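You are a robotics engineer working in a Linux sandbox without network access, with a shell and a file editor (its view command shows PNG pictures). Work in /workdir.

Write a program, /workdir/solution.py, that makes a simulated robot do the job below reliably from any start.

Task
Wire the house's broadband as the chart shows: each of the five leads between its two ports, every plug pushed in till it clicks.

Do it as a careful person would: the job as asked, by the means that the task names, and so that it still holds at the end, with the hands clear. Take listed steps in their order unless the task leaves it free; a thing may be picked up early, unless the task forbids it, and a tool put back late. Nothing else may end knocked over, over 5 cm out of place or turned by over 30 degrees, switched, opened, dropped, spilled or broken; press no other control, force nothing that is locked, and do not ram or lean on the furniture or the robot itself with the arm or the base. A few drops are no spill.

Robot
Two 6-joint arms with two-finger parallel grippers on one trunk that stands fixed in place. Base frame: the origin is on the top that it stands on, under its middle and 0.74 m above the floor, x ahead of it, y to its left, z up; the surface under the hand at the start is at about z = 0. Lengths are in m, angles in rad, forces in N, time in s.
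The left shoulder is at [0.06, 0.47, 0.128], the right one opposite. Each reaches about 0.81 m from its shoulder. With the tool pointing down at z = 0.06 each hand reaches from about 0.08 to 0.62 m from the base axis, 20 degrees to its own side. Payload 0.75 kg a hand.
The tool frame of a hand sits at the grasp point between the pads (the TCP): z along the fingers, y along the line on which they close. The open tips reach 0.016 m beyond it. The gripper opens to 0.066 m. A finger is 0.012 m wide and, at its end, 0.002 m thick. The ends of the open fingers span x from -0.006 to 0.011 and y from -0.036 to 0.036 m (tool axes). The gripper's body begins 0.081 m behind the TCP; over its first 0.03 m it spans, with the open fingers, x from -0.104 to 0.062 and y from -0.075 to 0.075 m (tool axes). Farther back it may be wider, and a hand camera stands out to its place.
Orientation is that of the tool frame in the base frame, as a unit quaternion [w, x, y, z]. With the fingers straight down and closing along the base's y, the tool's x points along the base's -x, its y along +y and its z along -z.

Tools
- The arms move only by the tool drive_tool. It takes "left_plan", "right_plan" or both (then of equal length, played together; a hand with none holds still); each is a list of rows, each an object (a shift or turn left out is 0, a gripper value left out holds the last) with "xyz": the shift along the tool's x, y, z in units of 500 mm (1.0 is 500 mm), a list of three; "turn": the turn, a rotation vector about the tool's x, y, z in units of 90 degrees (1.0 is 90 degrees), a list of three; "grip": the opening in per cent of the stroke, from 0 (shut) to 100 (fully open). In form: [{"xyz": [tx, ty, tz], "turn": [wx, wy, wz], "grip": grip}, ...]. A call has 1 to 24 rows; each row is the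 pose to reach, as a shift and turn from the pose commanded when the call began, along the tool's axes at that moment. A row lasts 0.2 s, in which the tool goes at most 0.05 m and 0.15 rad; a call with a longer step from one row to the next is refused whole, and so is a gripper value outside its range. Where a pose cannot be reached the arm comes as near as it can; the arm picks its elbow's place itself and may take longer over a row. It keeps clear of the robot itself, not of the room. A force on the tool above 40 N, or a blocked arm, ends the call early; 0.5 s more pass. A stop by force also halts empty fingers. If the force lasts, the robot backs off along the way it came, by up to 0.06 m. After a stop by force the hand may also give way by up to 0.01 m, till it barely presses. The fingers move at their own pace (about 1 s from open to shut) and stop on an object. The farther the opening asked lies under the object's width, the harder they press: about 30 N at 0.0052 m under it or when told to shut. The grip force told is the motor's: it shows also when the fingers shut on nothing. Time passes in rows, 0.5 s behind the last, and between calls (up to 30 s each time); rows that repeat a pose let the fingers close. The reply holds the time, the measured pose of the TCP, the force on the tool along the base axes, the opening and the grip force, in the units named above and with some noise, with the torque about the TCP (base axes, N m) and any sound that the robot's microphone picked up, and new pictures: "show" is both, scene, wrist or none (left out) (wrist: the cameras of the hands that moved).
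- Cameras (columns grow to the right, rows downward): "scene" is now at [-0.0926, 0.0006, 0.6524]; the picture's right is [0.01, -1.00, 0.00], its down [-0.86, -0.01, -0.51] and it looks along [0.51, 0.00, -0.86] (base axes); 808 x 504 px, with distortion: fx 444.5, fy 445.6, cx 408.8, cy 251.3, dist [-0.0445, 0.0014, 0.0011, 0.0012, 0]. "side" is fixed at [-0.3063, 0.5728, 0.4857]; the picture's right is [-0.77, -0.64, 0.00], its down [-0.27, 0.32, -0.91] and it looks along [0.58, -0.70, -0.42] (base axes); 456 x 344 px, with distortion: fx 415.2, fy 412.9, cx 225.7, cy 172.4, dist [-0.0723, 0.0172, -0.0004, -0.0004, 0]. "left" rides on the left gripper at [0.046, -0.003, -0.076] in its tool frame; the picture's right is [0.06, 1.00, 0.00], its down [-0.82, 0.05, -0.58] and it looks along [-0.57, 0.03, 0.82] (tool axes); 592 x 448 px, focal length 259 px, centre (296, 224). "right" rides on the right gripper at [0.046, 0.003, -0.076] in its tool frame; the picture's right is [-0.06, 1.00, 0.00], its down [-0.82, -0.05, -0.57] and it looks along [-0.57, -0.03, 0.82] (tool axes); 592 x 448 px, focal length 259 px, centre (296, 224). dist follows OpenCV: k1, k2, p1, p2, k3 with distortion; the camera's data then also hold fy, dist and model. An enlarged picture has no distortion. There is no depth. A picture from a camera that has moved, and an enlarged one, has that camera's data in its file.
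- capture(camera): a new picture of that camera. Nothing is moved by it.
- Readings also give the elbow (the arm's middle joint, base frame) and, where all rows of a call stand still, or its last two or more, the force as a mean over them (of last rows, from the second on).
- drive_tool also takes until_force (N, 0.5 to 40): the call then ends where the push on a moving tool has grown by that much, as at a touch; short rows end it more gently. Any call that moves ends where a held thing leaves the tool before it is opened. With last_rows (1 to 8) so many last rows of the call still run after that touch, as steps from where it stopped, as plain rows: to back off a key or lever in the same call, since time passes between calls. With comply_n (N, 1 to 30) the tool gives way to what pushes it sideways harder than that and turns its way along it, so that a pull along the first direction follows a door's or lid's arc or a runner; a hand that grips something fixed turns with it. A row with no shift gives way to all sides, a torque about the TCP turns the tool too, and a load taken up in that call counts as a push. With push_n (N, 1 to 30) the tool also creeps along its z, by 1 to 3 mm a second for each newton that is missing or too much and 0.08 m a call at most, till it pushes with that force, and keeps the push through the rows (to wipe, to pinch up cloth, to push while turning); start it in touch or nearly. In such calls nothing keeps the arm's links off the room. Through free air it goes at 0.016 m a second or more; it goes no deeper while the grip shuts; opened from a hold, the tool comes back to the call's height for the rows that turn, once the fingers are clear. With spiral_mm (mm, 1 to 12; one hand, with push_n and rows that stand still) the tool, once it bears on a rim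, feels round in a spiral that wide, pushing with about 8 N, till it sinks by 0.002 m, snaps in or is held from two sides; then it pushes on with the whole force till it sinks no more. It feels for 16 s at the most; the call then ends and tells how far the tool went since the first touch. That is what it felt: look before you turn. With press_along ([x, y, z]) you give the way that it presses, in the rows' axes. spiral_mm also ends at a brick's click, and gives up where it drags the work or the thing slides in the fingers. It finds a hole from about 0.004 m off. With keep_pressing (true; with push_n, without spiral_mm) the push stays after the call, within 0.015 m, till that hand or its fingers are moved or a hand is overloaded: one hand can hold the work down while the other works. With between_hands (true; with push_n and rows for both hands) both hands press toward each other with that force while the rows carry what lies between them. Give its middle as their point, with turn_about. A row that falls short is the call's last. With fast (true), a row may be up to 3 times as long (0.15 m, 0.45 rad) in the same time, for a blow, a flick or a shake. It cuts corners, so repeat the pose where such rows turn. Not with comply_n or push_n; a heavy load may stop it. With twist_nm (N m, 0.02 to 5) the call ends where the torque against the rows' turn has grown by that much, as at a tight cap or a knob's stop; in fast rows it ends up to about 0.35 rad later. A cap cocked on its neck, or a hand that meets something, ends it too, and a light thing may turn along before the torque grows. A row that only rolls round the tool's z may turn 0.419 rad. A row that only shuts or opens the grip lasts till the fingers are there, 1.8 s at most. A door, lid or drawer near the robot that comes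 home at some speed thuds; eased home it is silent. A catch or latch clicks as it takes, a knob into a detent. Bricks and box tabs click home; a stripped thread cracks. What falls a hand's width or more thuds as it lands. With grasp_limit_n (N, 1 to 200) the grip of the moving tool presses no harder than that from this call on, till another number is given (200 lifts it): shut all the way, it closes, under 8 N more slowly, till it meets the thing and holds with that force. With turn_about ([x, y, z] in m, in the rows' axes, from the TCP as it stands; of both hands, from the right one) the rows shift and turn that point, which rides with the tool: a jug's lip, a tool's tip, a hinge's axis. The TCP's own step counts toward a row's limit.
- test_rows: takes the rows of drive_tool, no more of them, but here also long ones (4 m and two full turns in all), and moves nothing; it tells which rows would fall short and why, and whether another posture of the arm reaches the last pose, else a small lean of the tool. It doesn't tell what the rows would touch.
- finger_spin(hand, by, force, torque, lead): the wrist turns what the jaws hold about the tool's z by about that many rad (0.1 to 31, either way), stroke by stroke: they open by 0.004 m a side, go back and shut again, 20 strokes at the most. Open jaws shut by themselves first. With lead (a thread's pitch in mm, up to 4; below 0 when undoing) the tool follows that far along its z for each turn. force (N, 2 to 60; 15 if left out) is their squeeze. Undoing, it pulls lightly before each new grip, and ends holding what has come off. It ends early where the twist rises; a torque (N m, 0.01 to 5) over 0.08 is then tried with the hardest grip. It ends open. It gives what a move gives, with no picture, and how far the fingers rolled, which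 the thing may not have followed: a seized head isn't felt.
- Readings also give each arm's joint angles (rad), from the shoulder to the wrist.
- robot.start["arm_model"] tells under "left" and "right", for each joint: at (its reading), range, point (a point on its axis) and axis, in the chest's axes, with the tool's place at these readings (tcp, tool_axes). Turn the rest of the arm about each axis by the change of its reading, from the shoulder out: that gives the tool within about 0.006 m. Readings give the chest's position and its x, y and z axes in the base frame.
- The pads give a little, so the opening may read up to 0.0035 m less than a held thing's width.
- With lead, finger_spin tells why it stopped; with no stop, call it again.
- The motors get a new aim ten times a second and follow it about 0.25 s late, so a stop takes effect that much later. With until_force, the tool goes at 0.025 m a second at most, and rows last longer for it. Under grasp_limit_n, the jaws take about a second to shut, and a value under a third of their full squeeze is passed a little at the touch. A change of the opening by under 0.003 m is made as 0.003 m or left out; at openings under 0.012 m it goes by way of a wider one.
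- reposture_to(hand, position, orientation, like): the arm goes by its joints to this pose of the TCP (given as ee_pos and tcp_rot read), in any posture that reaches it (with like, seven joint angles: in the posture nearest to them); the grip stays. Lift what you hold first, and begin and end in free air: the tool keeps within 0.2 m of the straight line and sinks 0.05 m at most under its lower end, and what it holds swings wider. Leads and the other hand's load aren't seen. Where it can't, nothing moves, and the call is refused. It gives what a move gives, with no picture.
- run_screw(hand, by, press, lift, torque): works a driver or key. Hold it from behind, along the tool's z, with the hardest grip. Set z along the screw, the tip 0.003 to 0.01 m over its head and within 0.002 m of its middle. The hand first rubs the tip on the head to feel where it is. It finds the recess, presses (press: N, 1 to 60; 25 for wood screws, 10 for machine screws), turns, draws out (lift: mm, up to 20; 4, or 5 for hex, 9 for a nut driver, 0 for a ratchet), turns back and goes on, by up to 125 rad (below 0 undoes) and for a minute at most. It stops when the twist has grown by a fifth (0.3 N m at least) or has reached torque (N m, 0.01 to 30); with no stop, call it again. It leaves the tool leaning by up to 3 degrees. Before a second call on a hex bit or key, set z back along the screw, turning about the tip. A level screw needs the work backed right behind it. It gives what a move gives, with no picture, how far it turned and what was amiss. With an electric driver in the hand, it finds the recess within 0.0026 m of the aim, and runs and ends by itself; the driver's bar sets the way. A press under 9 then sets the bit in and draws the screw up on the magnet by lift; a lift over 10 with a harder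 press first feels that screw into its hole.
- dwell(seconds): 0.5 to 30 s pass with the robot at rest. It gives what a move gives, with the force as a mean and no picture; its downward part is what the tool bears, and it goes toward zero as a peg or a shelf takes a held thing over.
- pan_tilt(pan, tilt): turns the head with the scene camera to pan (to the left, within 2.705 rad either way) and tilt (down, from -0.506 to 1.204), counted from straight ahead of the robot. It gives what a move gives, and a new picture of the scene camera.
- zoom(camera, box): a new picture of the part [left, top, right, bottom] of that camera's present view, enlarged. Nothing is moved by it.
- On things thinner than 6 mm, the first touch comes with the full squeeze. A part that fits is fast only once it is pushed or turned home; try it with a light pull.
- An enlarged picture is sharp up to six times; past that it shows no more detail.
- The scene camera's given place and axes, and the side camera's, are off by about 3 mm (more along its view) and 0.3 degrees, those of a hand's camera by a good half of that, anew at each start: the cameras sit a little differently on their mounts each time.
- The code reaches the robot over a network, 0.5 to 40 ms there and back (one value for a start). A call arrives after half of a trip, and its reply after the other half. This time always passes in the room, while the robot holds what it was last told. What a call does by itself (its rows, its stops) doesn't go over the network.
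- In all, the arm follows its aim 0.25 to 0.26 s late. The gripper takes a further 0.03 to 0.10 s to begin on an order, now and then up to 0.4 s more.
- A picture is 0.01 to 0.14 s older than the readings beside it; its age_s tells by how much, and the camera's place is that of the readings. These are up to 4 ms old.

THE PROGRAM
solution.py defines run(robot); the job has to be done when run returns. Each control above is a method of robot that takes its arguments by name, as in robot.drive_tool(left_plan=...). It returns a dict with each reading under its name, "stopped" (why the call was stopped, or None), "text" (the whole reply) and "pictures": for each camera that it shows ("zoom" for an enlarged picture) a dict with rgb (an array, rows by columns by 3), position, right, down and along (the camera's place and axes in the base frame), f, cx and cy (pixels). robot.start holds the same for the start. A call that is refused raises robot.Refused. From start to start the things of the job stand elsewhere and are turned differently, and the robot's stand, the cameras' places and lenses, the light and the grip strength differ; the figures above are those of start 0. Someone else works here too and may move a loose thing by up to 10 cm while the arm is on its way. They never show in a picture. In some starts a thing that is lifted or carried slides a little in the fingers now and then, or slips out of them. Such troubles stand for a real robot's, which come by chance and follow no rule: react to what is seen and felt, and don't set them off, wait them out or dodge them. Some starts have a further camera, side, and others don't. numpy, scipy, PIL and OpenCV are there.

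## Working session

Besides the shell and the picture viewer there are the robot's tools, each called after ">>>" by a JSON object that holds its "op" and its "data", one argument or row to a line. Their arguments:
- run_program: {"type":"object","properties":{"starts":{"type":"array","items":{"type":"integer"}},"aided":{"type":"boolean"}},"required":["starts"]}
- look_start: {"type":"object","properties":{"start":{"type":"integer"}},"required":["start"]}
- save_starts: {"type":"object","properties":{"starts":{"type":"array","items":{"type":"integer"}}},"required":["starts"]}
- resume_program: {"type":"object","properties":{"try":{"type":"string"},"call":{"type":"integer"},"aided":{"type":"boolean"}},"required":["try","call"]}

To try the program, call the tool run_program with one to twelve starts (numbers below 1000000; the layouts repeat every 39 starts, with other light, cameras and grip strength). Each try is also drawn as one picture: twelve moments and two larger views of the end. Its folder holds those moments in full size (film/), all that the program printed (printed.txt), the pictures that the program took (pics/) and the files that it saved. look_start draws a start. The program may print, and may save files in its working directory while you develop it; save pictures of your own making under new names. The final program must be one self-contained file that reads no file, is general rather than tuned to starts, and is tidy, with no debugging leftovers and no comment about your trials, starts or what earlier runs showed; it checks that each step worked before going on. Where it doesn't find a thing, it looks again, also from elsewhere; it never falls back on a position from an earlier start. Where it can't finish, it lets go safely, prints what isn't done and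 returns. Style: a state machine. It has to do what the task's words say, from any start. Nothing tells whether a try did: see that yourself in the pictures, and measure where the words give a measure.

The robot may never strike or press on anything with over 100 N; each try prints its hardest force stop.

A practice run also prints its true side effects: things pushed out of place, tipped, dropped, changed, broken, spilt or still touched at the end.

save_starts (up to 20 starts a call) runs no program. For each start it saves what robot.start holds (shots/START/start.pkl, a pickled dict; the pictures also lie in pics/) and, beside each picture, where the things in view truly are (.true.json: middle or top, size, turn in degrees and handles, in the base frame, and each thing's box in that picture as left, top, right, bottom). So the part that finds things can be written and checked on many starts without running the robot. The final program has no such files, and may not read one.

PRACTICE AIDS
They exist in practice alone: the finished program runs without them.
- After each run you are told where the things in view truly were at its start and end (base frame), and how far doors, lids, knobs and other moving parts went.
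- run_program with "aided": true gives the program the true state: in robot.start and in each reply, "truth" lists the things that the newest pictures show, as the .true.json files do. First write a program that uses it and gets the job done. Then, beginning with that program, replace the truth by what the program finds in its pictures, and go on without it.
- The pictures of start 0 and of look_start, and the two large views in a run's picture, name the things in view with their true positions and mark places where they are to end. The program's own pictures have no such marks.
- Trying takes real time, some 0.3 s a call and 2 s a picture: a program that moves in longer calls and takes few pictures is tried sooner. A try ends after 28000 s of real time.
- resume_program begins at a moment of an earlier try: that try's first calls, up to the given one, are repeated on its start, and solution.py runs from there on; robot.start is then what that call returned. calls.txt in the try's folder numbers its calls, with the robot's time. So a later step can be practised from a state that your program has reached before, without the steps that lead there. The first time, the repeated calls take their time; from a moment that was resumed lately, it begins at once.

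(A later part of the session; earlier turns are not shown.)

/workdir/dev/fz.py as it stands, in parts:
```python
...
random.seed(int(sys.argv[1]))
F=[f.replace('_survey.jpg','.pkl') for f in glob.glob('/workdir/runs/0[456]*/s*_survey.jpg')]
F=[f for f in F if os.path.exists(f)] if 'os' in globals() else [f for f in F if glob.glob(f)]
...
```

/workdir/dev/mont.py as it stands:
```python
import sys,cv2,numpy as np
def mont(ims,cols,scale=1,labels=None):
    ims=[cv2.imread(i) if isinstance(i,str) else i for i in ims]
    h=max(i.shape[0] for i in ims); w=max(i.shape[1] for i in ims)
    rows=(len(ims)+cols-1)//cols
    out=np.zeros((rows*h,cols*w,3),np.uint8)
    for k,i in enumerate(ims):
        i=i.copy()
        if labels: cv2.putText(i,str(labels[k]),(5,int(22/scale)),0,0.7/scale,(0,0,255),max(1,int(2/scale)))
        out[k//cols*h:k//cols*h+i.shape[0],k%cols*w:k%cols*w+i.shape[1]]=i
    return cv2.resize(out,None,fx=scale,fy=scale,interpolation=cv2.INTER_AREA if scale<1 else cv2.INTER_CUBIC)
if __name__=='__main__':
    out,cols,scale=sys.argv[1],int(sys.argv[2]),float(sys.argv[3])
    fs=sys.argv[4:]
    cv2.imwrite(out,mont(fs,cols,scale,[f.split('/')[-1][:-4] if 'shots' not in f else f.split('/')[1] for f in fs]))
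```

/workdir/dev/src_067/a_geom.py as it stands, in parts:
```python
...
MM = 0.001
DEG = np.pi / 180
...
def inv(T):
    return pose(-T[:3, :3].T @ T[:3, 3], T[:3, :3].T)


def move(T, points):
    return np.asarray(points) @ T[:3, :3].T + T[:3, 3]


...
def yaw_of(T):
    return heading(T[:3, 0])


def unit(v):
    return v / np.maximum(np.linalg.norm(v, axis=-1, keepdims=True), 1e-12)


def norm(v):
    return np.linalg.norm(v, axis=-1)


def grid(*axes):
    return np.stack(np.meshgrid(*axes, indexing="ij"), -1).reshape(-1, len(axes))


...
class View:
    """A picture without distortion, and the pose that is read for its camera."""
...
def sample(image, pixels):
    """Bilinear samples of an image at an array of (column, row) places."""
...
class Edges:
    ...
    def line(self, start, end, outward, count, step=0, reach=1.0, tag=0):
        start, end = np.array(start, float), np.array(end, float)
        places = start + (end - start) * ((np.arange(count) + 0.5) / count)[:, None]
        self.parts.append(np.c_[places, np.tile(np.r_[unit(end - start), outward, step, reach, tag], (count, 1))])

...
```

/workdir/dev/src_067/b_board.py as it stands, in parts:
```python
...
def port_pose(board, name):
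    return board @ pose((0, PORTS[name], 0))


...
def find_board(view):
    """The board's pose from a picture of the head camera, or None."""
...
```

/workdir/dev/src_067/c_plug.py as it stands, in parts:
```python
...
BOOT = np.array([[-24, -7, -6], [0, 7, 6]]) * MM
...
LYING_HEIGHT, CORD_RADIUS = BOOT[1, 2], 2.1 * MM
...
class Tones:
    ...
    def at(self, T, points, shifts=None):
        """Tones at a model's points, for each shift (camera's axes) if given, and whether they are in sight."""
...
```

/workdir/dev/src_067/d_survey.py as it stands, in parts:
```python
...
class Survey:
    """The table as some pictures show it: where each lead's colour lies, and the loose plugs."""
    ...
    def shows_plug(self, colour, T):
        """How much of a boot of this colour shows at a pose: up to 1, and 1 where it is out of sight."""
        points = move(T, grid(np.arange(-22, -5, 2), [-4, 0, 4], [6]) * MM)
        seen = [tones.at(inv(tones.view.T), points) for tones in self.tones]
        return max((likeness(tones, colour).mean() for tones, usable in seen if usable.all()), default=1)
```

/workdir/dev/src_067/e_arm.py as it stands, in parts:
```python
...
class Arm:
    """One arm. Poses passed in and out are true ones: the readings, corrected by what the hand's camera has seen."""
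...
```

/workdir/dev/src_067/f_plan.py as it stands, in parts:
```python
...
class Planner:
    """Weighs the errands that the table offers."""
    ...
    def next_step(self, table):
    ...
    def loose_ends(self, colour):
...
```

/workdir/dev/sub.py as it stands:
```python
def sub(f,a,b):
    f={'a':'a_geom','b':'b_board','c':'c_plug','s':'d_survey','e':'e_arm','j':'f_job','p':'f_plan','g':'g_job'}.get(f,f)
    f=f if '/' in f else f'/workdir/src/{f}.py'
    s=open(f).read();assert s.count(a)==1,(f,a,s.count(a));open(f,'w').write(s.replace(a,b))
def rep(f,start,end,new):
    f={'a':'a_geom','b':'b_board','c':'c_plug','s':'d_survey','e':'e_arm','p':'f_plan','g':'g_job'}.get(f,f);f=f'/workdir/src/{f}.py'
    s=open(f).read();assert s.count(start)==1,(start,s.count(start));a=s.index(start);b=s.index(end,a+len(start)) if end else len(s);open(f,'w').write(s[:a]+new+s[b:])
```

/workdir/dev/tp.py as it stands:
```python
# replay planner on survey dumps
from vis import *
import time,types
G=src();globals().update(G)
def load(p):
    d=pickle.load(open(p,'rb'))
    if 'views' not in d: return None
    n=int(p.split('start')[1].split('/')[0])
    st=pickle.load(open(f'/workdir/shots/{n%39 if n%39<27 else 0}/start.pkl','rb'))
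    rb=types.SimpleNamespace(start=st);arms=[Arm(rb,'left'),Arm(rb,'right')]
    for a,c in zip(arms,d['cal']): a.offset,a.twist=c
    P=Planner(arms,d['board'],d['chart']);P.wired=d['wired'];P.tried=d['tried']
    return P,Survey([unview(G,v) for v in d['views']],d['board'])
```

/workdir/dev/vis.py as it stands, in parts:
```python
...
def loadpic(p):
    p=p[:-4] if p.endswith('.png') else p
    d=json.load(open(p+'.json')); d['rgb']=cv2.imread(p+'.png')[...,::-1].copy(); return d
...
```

View /workdir/dev/v/m.png

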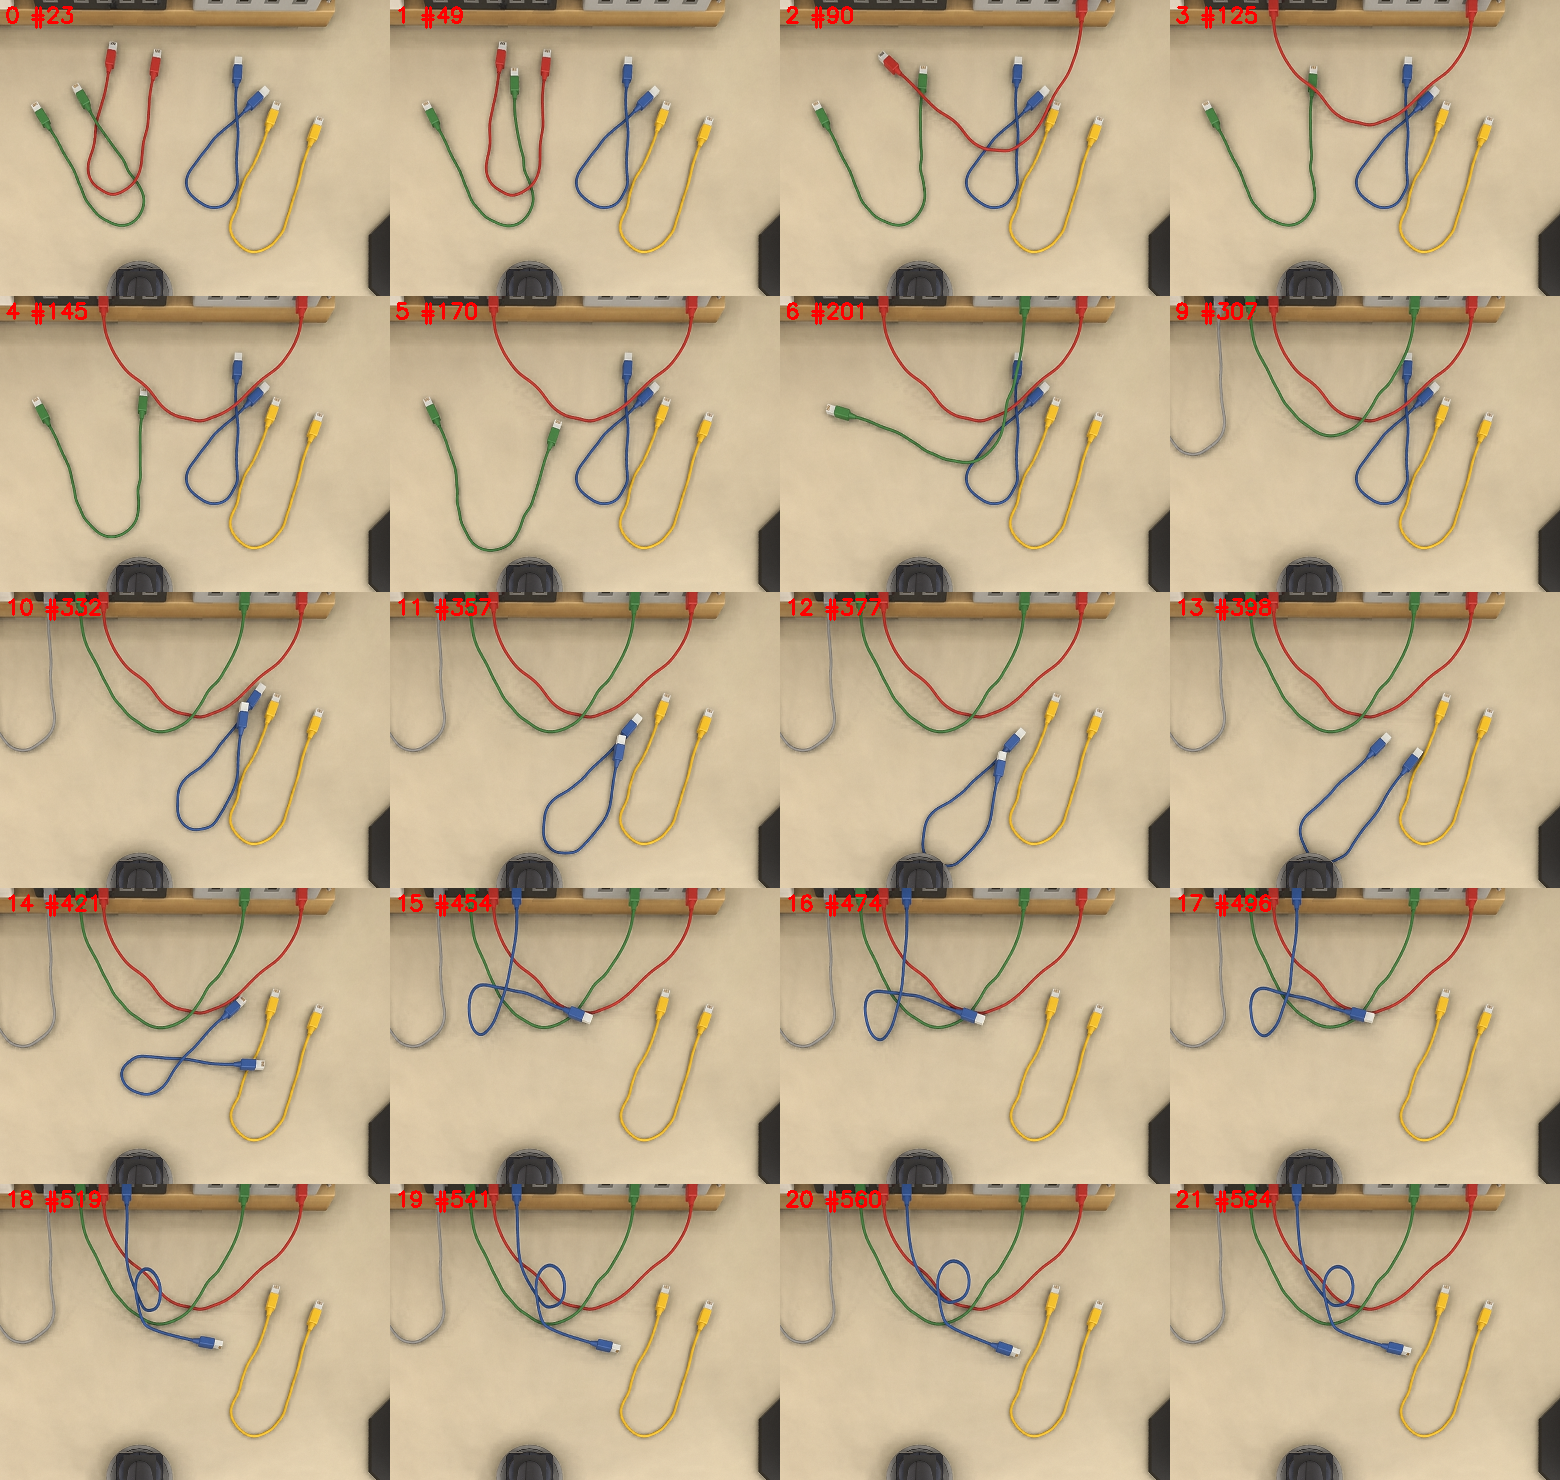

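```bash
cd /workdir/dev && cat > hz.py <<'EOF'
# hand/any pictures by number: hz.py RUN_startS n0-n1,...
import sys,glob,json,cv2
from mont import mont
run=sys.argv[1];ims=[];labs=[]
R=[tuple(map(int,(r+'-'+r).split('-')[:2])) for r in sys.argv[2].split(',')]
for f in sorted(glob.glob(f'/workdir/runs/{run}/pics/*.json'),key=lambda f:int(f.split('/')[-1].split('_')[0])):
    n=int(f.split('/')[-1].split('_')[0])
    if any(a<=n<=b and (a==b or json.load(open(f))['position'][2]<.55) for a,b in R): ims.append(cv2.resize(cv2.imread(f[:-4]+'png'),(592,448)));labs.append(n)
cols=2 if len(ims)<=4 else 3 if len(ims)<=6 else 4 if len(ims)<=16 else 5
cv2.imwrite('/workdir/dev/v/m.png',mont(ims,cols,min(1,1560/cols/592),labs))
EOF
python3 hz.py 067_start27 378-585; cp v/m.png v/m2.png;  python3 top.py 067_start27 "0,14,15,18" 0.1 0.42 -0.26 0.14
```

```text
61 surveys
```

View /workdir/dev/v/m2.png

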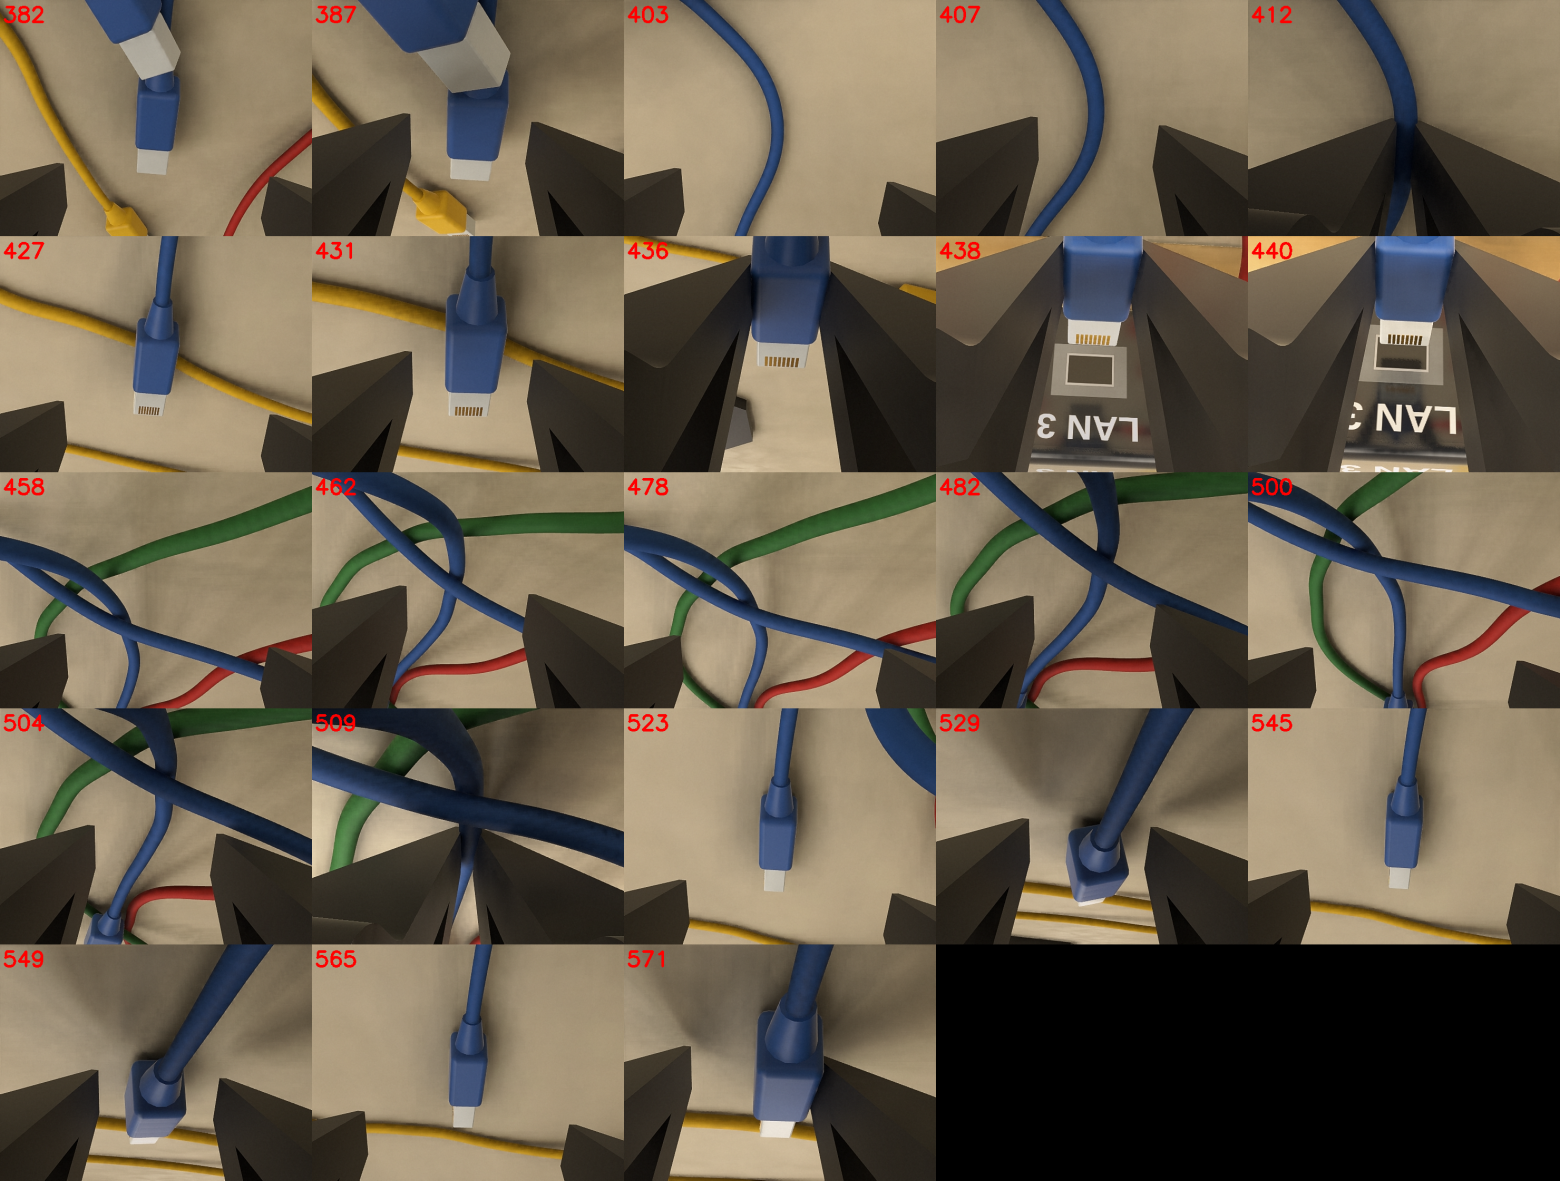

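View /workdir/dev/v/m.png

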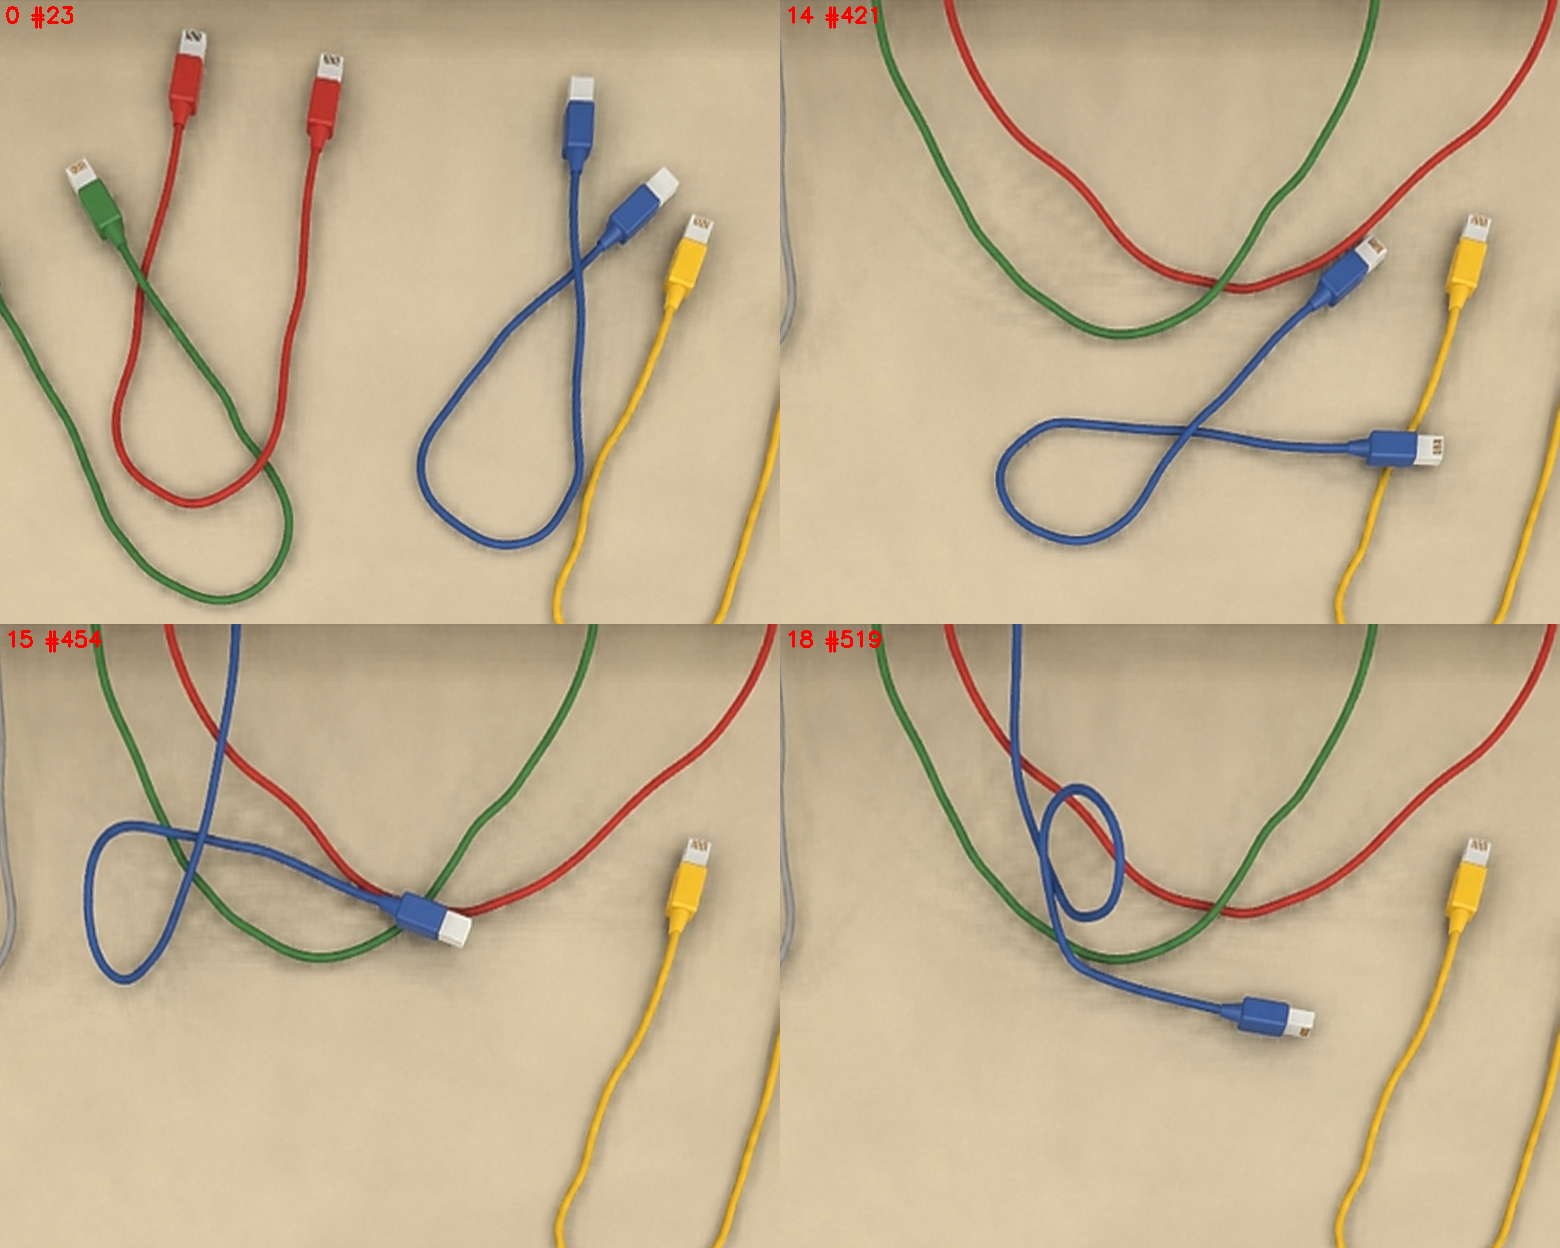

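```bash
cd /workdir/dev && python3 hz.py 067_start28 294-356; cp v/m.png v/m2.png;  python3 top.py 067_start28 "7,8,9,10" 0.2 0.5 -0.2 0.2; python3 -c "
import cv2,numpy as np
a=cv2.imread('v/m2.png');b=cv2.imread('v/m.png');b=cv2.resize(b,(a.shape[1],b.shape[0]*a.shape[1]//b.shape[1]));c=np.vstack([a,b]);cv2.imwrite('v/m.png',cv2.resize(c,None,fx=.75,fy=.75,interpolation=cv2.INTER_AREA))"
```

```text
52 surveys
```

View /workdir/dev/v/m.png

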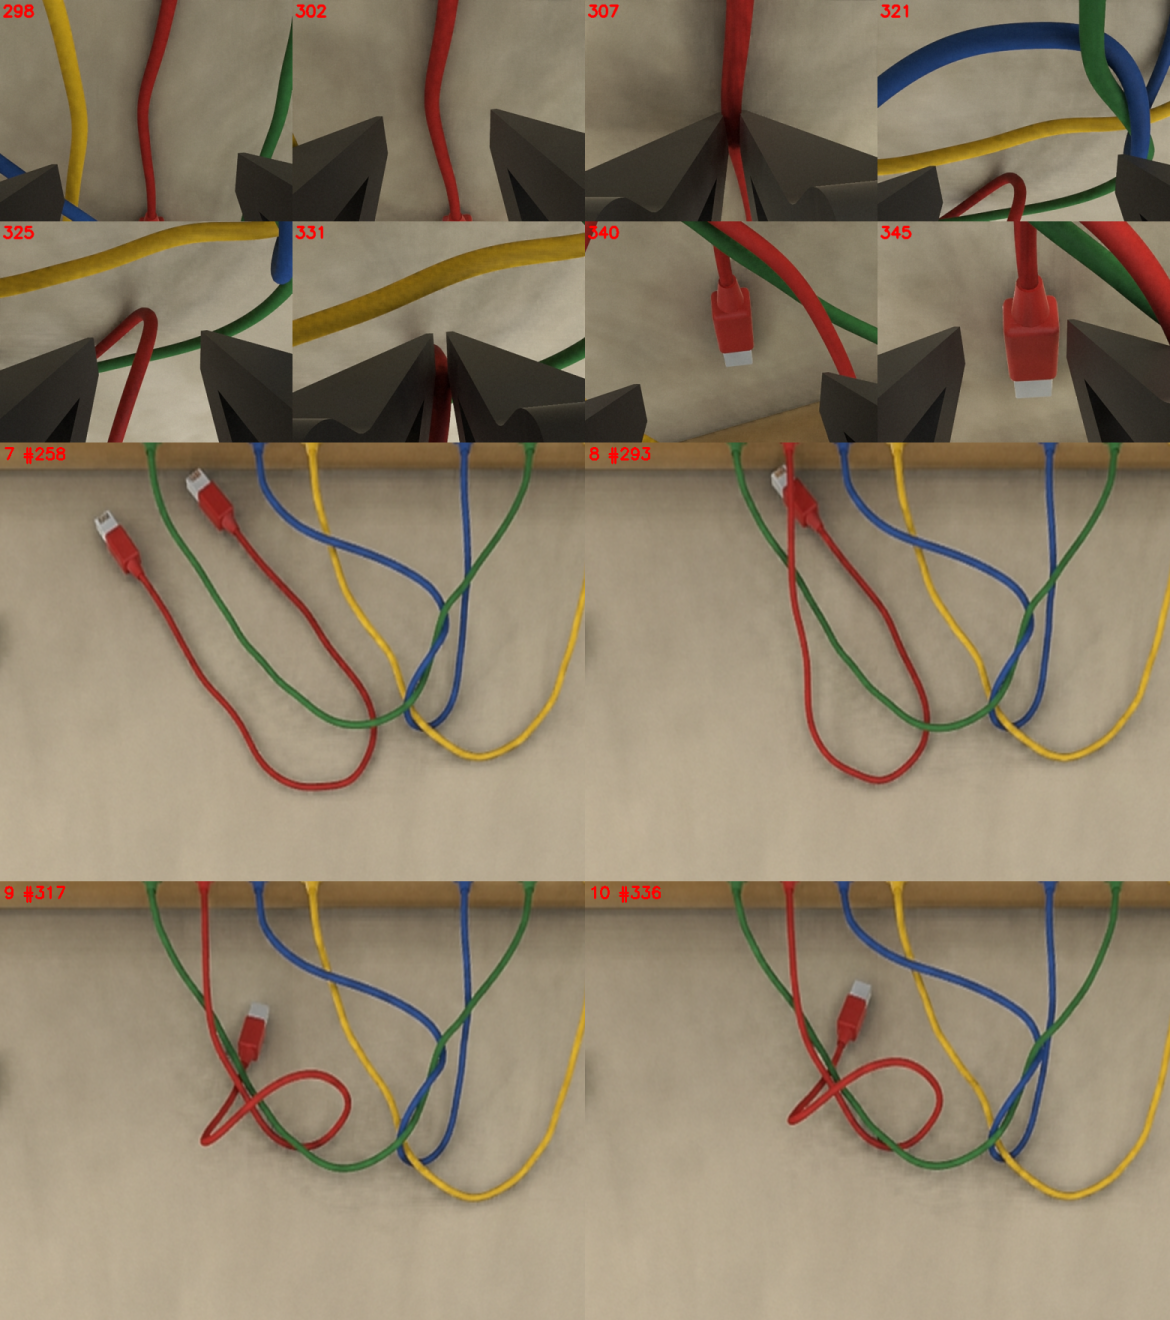

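```bash
cd /workdir/dev && cat > rp.py <<'EOF'
# replay the planner on the head pictures of any run: rp.py RUN_startS idx,...
from tp import *
CH={'grey':['LINE','WAN'],'blue':['LAN 3','ROOM 1'],'green':['LAN 1','ROOM 2'],'yellow':['LAN 4','ROOM 3'],'red':['LAN 2','ROOM 4']}
def heads(run):
    P=[]
    for f in sorted(glob.glob(f'/workdir/runs/{run}/pics/*_zoom.json'),key=lambda f:int(f.split('/')[-1].split('_')[0])):
        if json.load(open(f))['position'][2]>0.55: P.append((int(f.split('/')[-1].split('_')[0]),f[:-5]))
    return P,[(a[1],b[1]) for a,b in zip(P,P[1:]) if b[0]==a[0]+1]
BC={}
def state(run,k):
    P,S=heads(run);n=int(run.split('start')[1])
    if run not in BC: BC[run]=find_board(View(loadpic(P[0][1])))
    board=BC[run];st=pickle.load(open(f'/workdir/shots/{n%39 if n%39<27 else 0}/start.pkl','rb'))
    rb=types.SimpleNamespace(start=st);pl=Planner([Arm(rb,'left'),Arm(rb,'right')],board,CH)
    T=Survey([View(loadpic(f)) for f in S[k]],board)
    pl.wired={p for c in CH for p in CH[c] if T.shows_plug(c,port_pose(board,p))>0.5}
    return pl,T
def show(pl,T):
    box={}
    G['trace']=lambda tag,*a,steps=(),**k:box.update(steps=steps) if tag=='survey' else None
    s=pl.next_step(T);print('wired',sorted(pl.wired))
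    for e in pl.ends: print('  end',e.colour,e.port,'plug' if e.plug is not None else '-',len(e.course),'cost %.1f'%e.cost,{c:[int(min(v)),int(max(v))] for c,v in e.under.items() if v},'hook'*bool(e.hook))
    print('  ',' | '.join('%s>%s %s%d %.1f'%(t.end.colour[:4],t.end.port,t.errand,t.behind*1000,t.cost) for t in sorted([t for t in box['steps'] if t.arm],key=lambda t:t.cost)[:8]))
    if s:
        print('  =>',s.end.colour,s.end.port,s.errand,s.behind,s.arm.side,'from',s.spot[:2,3],round(yaw_of(s.spot)/DEG),end=' ')
        if s.errand!='wire':
            c,t=(pl.place_for if s.errand=='lay' else pl.draw_for)(s,inv(s.grasp));t=t@inv(s.grasp);print('to',t[:2,3],round(yaw_of(t)/DEG),'cost %.1f'%c,end='')
        print()
    return s
if __name__=='__main__':
    np.set_printoptions(precision=3)
    for k in eval('['+sys.argv[2]+']'): print(k,end=' ');show(*state(sys.argv[1],k))
EOF
python3 rp.py 067_start28 0,1,2,3,5,7,8; python3 rp.py 067_start27 0,13,14
```

```text
0 wired ['LINE']
  end grey WAN plug 91 cost 0.0 {} 
  end grey WAN - 91 cost 4.0 {} 
  end blue ROOM 1 plug 91 cost 0.0 {'green': [53, 54]} 
  end blue LAN 3 plug 91 cost 0.0 {'green': [43, 44]} hook
  end green ROOM 2 plug 91 cost 0.0 {'blue': [22, 22]} 
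  end green LAN 1 plug 91 cost 4.6 {'blue': [74, 75]} 
  end yellow ROOM 3 plug 91 cost 2.0 {} 
  end yellow LAN 4 plug 91 cost 0.0 {} 
  end red ROOM 4 plug 91 cost 4.0 {'blue': [30, 55], 'green': [48, 48]} 
  end red LAN 2 plug 91 cost 4.6 {'blue': [43, 68], 'green': [50, 50]} 
   grey>WAN wire0 0.0
  => grey WAN wire 0 left from [0.366 0.215] -21 
1 wired ['LINE']
  end grey WAN plug 91 cost 0.0 {} 
  end grey WAN - 91 cost 4.0 {} 
  end blue ROOM 1 plug 91 cost 0.0 {'green': [29, 30]} 
  end blue LAN 3 plug 91 cost 7.3 {'green': [67, 67]} 
  end green ROOM 2 plug 91 cost 0.0 {'blue': [58, 76]} 
  end green LAN 1 plug 91 cost 4.5 {'blue': [21, 38]} 
  end yellow ROOM 3 plug 91 cost 2.0 {} 
  end yellow LAN 4 plug 91 cost 0.0 {} 
  end red ROOM 4 plug 91 cost 4.0 {'green': [48, 48]} 
  end red LAN 2 plug 91 cost 4.6 {'green': [50, 50]} 
   grey>WAN wire0 0.0
  => grey WAN wire 0 left from [0.367 0.215] -21 
2 wired ['LINE', 'ROOM 1']
  end grey WAN plug 91 cost 0.0 {} 
  end grey WAN - 91 cost 4.0 {} 
  end blue LAN 3 plug 91 cost 0.0 {'green': [34, 34]} 
  end blue LAN 3 - 91 cost 4.0 {'green': [27, 27]} 
  end green ROOM 2 plug 91 cost 0.0 {} 
  end green LAN 1 plug 91 cost 4.5 {} 
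  end yellow ROOM 3 plug 91 cost 2.0 {} 
  end yellow LAN 4 plug 91 cost 0.0 {} 
  end red LAN 2 plug 91 cost 4.7 {'green': [40, 41]} 
  end red ROOM 4 plug 91 cost 4.0 {'green': [57, 58]} 
   grey>WAN wire0 0.0
  => grey WAN wire 0 left from [0.367 0.215] -21 
3 wired ['LAN 3', 'LINE', 'ROOM 1']
  end grey WAN plug 91 cost 0.0 {} 
  end grey WAN - 91 cost 4.0 {} 
  end green ROOM 2 plug 91 cost 0.0 {'blue': [21, 22]} 
  end green LAN 1 plug 91 cost 4.8 {'blue': [75, 77]} 
  end yellow ROOM 3 plug 91 cost 2.0 {} 
  end yellow LAN 4 plug 91 cost 0.0 {} 
  end red ROOM 4 plug 91 cost 4.0 {'blue': [12, 42], 'green': [45, 46]} 
  end red LAN 2 plug 91 cost 4.8 {'blue': [56, 85], 'green': [52, 53]} 
   grey>WAN wire0 0.0
  => grey WAN wire 0 left from [0.367 0.215] -21 
5 wired ['LAN 3', 'LAN 4', 'LINE', 'ROOM 1', 'ROOM 3']
  end grey WAN plug 91 cost 0.0 {} 
  end grey WAN - 91 cost 4.0 {} 
  end green ROOM 2 plug 91 cost 0.0 {'blue': [21, 22]} 
  end green LAN 1 plug 91 cost 4.7 {'blue': [75, 76]} 
  end red ROOM 4 plug 91 cost 4.0 {'blue': [13, 42], 'green': [45, 46]} 
  end red LAN 2 plug 91 cost 4.8 {'blue': [56, 86], 'green': [52, 52]} 
   grey>WAN wire0 0.0
  => grey WAN wire 0 left from [0.367 0.215] -21 
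7 wired ['LAN 1', 'LAN 3', 'LAN 4', 'LINE', 'ROOM 1', 'ROOM 2', 'ROOM 3']
  end grey WAN plug 91 cost 0.0 {} 
  end grey WAN - 91 cost 4.0 {} 
  end red LAN 2 plug 91 cost 4.8 {'green': [59, 59]} 
  end red ROOM 4 plug 91 cost 4.0 {'green': [39, 39]} 
   grey>WAN wire0 0.0
  => grey WAN wire 0 left from [0.366 0.215] -21 
8 wired ['LAN 1', 'LAN 2', 'LAN 3', 'LAN 4', 'LINE', 'ROOM 1', 'ROOM 2', 'ROOM 3']
  end grey WAN plug 91 cost 0.0 {} 
  end grey WAN - 91 cost 4.0 {} 
  end red ROOM 4 plug 91 cost 0.0 {'green': [37, 38]} 
  end red ROOM 4 - 91 cost 4.0 {'green': [31, 31]} 
   grey>WAN wire0 0.0
  => grey WAN wire 0 left from [0.367 0.215] -21 
0 wired ['LINE']
  end grey WAN plug 91 cost 0.0 {} 
  end grey WAN - 91 cost 4.0 {} 
  end blue ROOM 1 plug 91 cost 3.7 {} 
  end blue ROOM 1 plug 91 cost 5.5 {} 
  end green LAN 1 plug 91 cost 5.1 {'red': [64, 65]} 
  end green ROOM 2 plug 91 cost 0.0 {'red': [32, 33]} hook
  end yellow ROOM 3 plug 91 cost 5.8 {} 
  end yellow LAN 4 plug 91 cost 0.0 {} 
  end red LAN 2 plug 91 cost 1.5 {'green': [23, 23]} 
  end red ROOM 4 plug 91 cost 0.0 {'green': [75, 75]} 
   grey>WAN wire0 0.0
  => grey WAN wire 0 left from [0.392 0.256] -6 
13 wired ['LAN 1', 'LAN 2', 'LINE', 'ROOM 2', 'ROOM 4', 'WAN']
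  end blue ROOM 1 plug 39 cost 4.3 {} 
  end blue LAN 3 plug 45 cost 0.0 {} 
  end yellow ROOM 3 plug 91 cost 5.8 {} 
  end yellow LAN 4 plug 91 cost 0.0 {} 
   blue>LAN 3 wire0 22.0
  => blue LAN 3 wire 0 left from [ 0.233 -0.118] -45 
14 wired ['LAN 1', 'LAN 2', 'LINE', 'ROOM 2', 'ROOM 4', 'WAN']
  end blue ROOM 1 plug 91 cost 3.7 {} 
  end blue LAN 3 plug 91 cost 0.0 {} 
  end yellow ROOM 3 plug 91 cost 5.8 {'blue': [74, 77]} 
  end yellow LAN 4 plug 91 cost 0.0 {'blue': [21, 23]} 
   blue>LAN 3 wire0 23.8 | blue>LAN 3 lay30 24.5
  => blue LAN 3 wire 0 left from [ 0.189 -0.186] -90 
```

```bash
cd /workdir/dev && python3 - <<'EOF'
from sub import *
sub('/workdir/dev/rp.py',"    return pl,T\n","    loose=sum(p.score>.7 and T.at(T.open,move(p.T,BOOT.mean(0)))>.5 for p in T.plugs['grey'])\n    if loose>=2: pl.wired-={'LINE','WAN'}\n    elif loose==1 and 'WAN' in pl.wired: pl.wired-={'LINE'}\n    return pl,T\n")
sub('/workdir/dev/rp.py',"for e in pl.ends: print","for e in pl.ends:\n        if any(e.under.values()): print")
sub('/workdir/dev/rp.py',"print('wired',sorted(pl.wired))","print('wired',len(pl.wired))")
EOF
python3 rp.py 067_start28 0,1,2,3,5,7,8,9,10,11 | grep -v ' end '
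```

```text
0 wired 0
   blue>LAN 3 lay0 10.1
  => blue LAN 3 lay 0 left from [ 0.347 -0.015] -33 to [0.39  0.142] 17 cost 0.6
1 wired 0
   blue>ROOM 1 wire0 22.0
  => blue ROOM 1 wire 0 right from [ 0.306 -0.077] -42 
2 wired 1
   blue>LAN 3 wire0 0.0
  => blue LAN 3 wire 0 left from [0.377 0.14 ] 36 
3 wired 2
   yell>LAN 4 wire0 22.0
  => yellow LAN 4 wire 0 right from [ 0.432 -0.134] 12 
5 wired 4
   gree>ROOM 2 wire0 22.0
  => green ROOM 2 wire 0 right from [0.416 0.06 ] 30 
7 wired 6
   red>LAN 2 wire0 26.8
  => red LAN 2 wire 0 left from [0.436 0.122] 33 
8 wired 7
   red>ROOM 4 lay85 5.5 | red>ROOM 4 lay95 5.7 | red>ROOM 4 lay105 6.0 | red>ROOM 4 draw205 inf | red>ROOM 4 draw215 inf | red>ROOM 4 draw225 inf
  => red ROOM 4 lay 0.085 right from [0.4   0.008] 39 to [0.208 0.024] -36 cost 1.9
9 wired 7
   red>ROOM 4 draw195 6.2 | red>ROOM 4 draw125 7.0 | red>ROOM 4 draw215 7.2 | red>ROOM 4 draw115 7.5 | red>ROOM 4 draw135 7.5 | red>ROOM 4 draw175 7.6 | red>ROOM 4 lay45 7.8 | red>ROOM 4 draw205 8.1
  => red ROOM 4 draw 0.195 left from [ 0.367 -0.008] -76 to [0.422 0.184] -106 cost 1.3
10 wired 7
   red>ROOM 4 wire0 6.8 | red>ROOM 4 draw225 7.0 | red>ROOM 4 draw135 7.6 | red>ROOM 4 lay45 7.9 | red>ROOM 4 draw145 8.0 | red>ROOM 4 draw215 8.9 | red>ROOM 4 draw155 8.9 | red>ROOM 4 draw195 9.0
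  => red ROOM 4 wire 0 right from [0.417 0.014] -21 
11 wired 7
   red>ROOM 4 lay105 5.5 | red>ROOM 4 lay115 5.8 | red>ROOM 4 lay125 6.1
  => red ROOM 4 lay 0.105 right from [ 0.373 -0.083] -38 to [ 0.282 -0.068] -48 cost 1.5
```

```bash
cd /workdir/dev && cat > cs.py <<'EOF'
from rp import *
import random
part=int(sys.argv[1]);out=[]
jobs=[(r.split('/')[-1],k) for r in sorted(glob.glob('/workdir/runs/06[4567]_*')) for k in (0,3,7)]+[('067_start27',k) for k in (1,9,10,11,12,13,14,15,18,20,25,30)]+[('067_start28',k) for k in (9,10,11,12,13,14,15,20)]
for run,k in jobs[part::2]:
    try: pl,T=state(run,k)
    except IndexError: continue
    for c,ps in T.plugs.items():
        for p in ps:
            if p.score>(0.7 if c=='grey' else .6) and T.at(T.open,move(p.T,BOOT.mean(0)))>.5:
                t=T.tones[int(round(float(T.at(T.source.clip(0),p.T[:3,3]))))]
                xs,ys=np.arange(-6,18.1,.5),np.arange(-9,9.1,.5)
                im=t.at(inv(t.view.T)@p.T,grid(xs,ys,[4])*MM)[0].reshape(len(xs),len(ys),3)
                out.append((run,k,c,p.score,p.T,im))
pickle.dump(out,open(f'v/cs{part}.pkl','wb'));print(len(out))
EOF
export OMP_NUM_THREADS=1 OPENBLAS_NUM_THREADS=1; (python3 cs.py 0 & python3 cs.py 1; wait); cat > cs2.py <<'EOF'
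import pickle,numpy as np,cv2
from mont import mont
D=pickle.load(open('v/cs0.pkl','rb'))+pickle.load(open('v/cs1.pkl','rb'))
xs,ys=np.arange(-6,18.1,.5),np.arange(-9,9.1,.5)
def feat(im):
    p=im[:,abs(ys)<=2,2].mean(1)
    return p[(xs>=3)&(xs<=6)].max()-p[(xs>=8)&(xs<=10.5)].min()
f=np.array([feat(d[5]) for d in D]);o=np.argsort(f)
print(np.histogram(f,np.arange(-.2,1,.05))[0])
ims=[cv2.resize((np.exp(D[i][5])*170).clip(0,255).astype(np.uint8)[::-1,::-1,::-1],None,fx=2.6,fy=2.6,interpolation=cv2.INTER_CUBIC) for i in o[:80]]
for im,i in zip(ims,o): cv2.putText(im,'%.2f'%f[i],(2,12),0,.45,(0,0,255));cv2.putText(im,'%s:%d'%(D[i][0][9:],D[i][1]),(2,122),0,.45,(0,0,0))
cv2.imwrite('v/m.png',mont(ims,16))
EOF
python3 cs2.py
```

```text
507
495
[  0   0   0  14  11   2   2   1   0   1   5  43 184 298 233 139  42  16
   4   3   1   2   0]
```

View /workdir/dev/v/m.png

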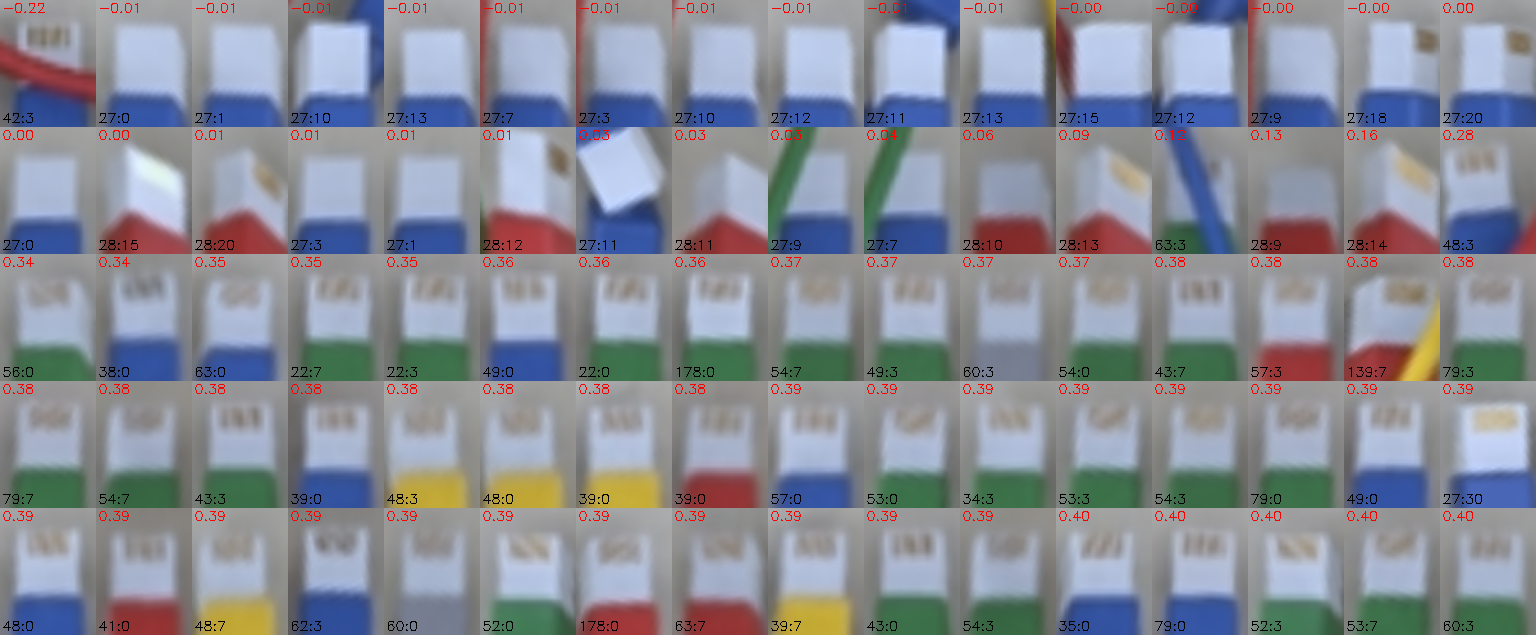

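```bash
cd /workdir/dev && cat > sx.py <<'EOF'
from rp import *
part=int(sys.argv[1]);out=[]
runs=[r.split('/')[-1] for r in sorted(glob.glob('/workdir/runs/0[3456]*_start*'))]
def cases():
    for k in [0,1,2,3,7,9,10,11,14,15,16,17,18,20,25,30]: yield '067_start27',k,state('067_start27',k)
    for k in [8,9,10,12]: yield '067_start28',k,state('067_start28',k)
def cases2():
    F=[f.replace('_survey.jpg','.pkl') for r in runs if r[:3] in('057','058','059','060','061','062','063','055','056') for f in sorted(glob.glob(f'/workdir/runs/{r}/s*_survey.jpg')) if 'start61' in r or 'start22' in r]
    for f in F:
        if os.path.exists(f): yield f.split('/')[-2],f.split('/')[-1][:4],load(f)
for run,k,(pl,T) in (cases,cases2)[part]():
    pl.table=T
    for c in pl.chart:
        for e in list(pl.loose_ends(c))[:1]:
            C=e.course;d=norm(C[:,None]-C[None]);d[np.tril_indices(len(C),12)]=1
            i,j=np.unravel_index(d.argmin(),d.shape)
            if d[i,j]<.004 and i>1 and j<len(C)-2:
                at=(C[i]+C[j])/2;t=T.tones[int(round(float(T.at(T.source.clip(0),at))))]
                xs=np.arange(-25,25.1,.25)*MM
                im=t.at(inv(t.view.T),grid(at[0]+xs,at[1]+xs,[LYING_HEIGHT]))[0].reshape(len(xs),len(xs),3)
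                out.append((run,k,c,C-at,i,j,im,pl.begun(c)))
pickle.dump(out,open(f'v/sx{part}.pkl','wb'));print(len(out))
EOF
export OMP_NUM_THREADS=1 OPENBLAS_NUM_THREADS=1; (python3 sx.py 0 & python3 sx.py 1; wait); cat > sx2.py <<'EOF'
from tp import *
D=pickle.load(open('v/sx0.pkl','rb'))+pickle.load(open('v/sx1.pkl','rb'));ims=[]
for run,k,c,C,i,j,im,begun in D:
    at=lambda p:sample(im.mean(2),p[...,::-1]/.00025+100)
    a,b=unit(C[i+2]-C[i-2]),unit(C[j+2]-C[j-2]);pa,pb=C[i-2:i+3].mean(0),C[j-2:j+3].mean(0)
    s=np.linalg.lstsq(np.c_[a,-b],pb-pa,rcond=None)[0];x=pa+s[0]*a
    r=[]
    for d in (a,b):
        P=x+grid(np.arange(-6,6.1,1),[-1,0,1])@np.array([d,d[::-1]*[1,-1]])*MM
        r.append(np.abs(np.diff(at(P).reshape(13,3),axis=0)).mean())
    o=np.ascontiguousarray((np.exp(im)*200).clip(0,255).astype(np.uint8)[::-1,::-1,::-1])
    d=(a,b)[int(r[1]<r[0])];px=lambda p:tuple(int(v) for v in (100-p[::-1]/.00025))
    cv2.line(o,px(x+.014*d),px(x+.022*d),(255,255,255),2)
    cv2.putText(o,'%s:%s %.3f %.3f'%(run[:3],k,*r),(2,12),0,.45,(0,0,255*begun));ims.append(o)
cv2.imwrite('v/m.png',mont(ims,8,.95))
EOF
python3 sx2.py
```

```text
14
22
```

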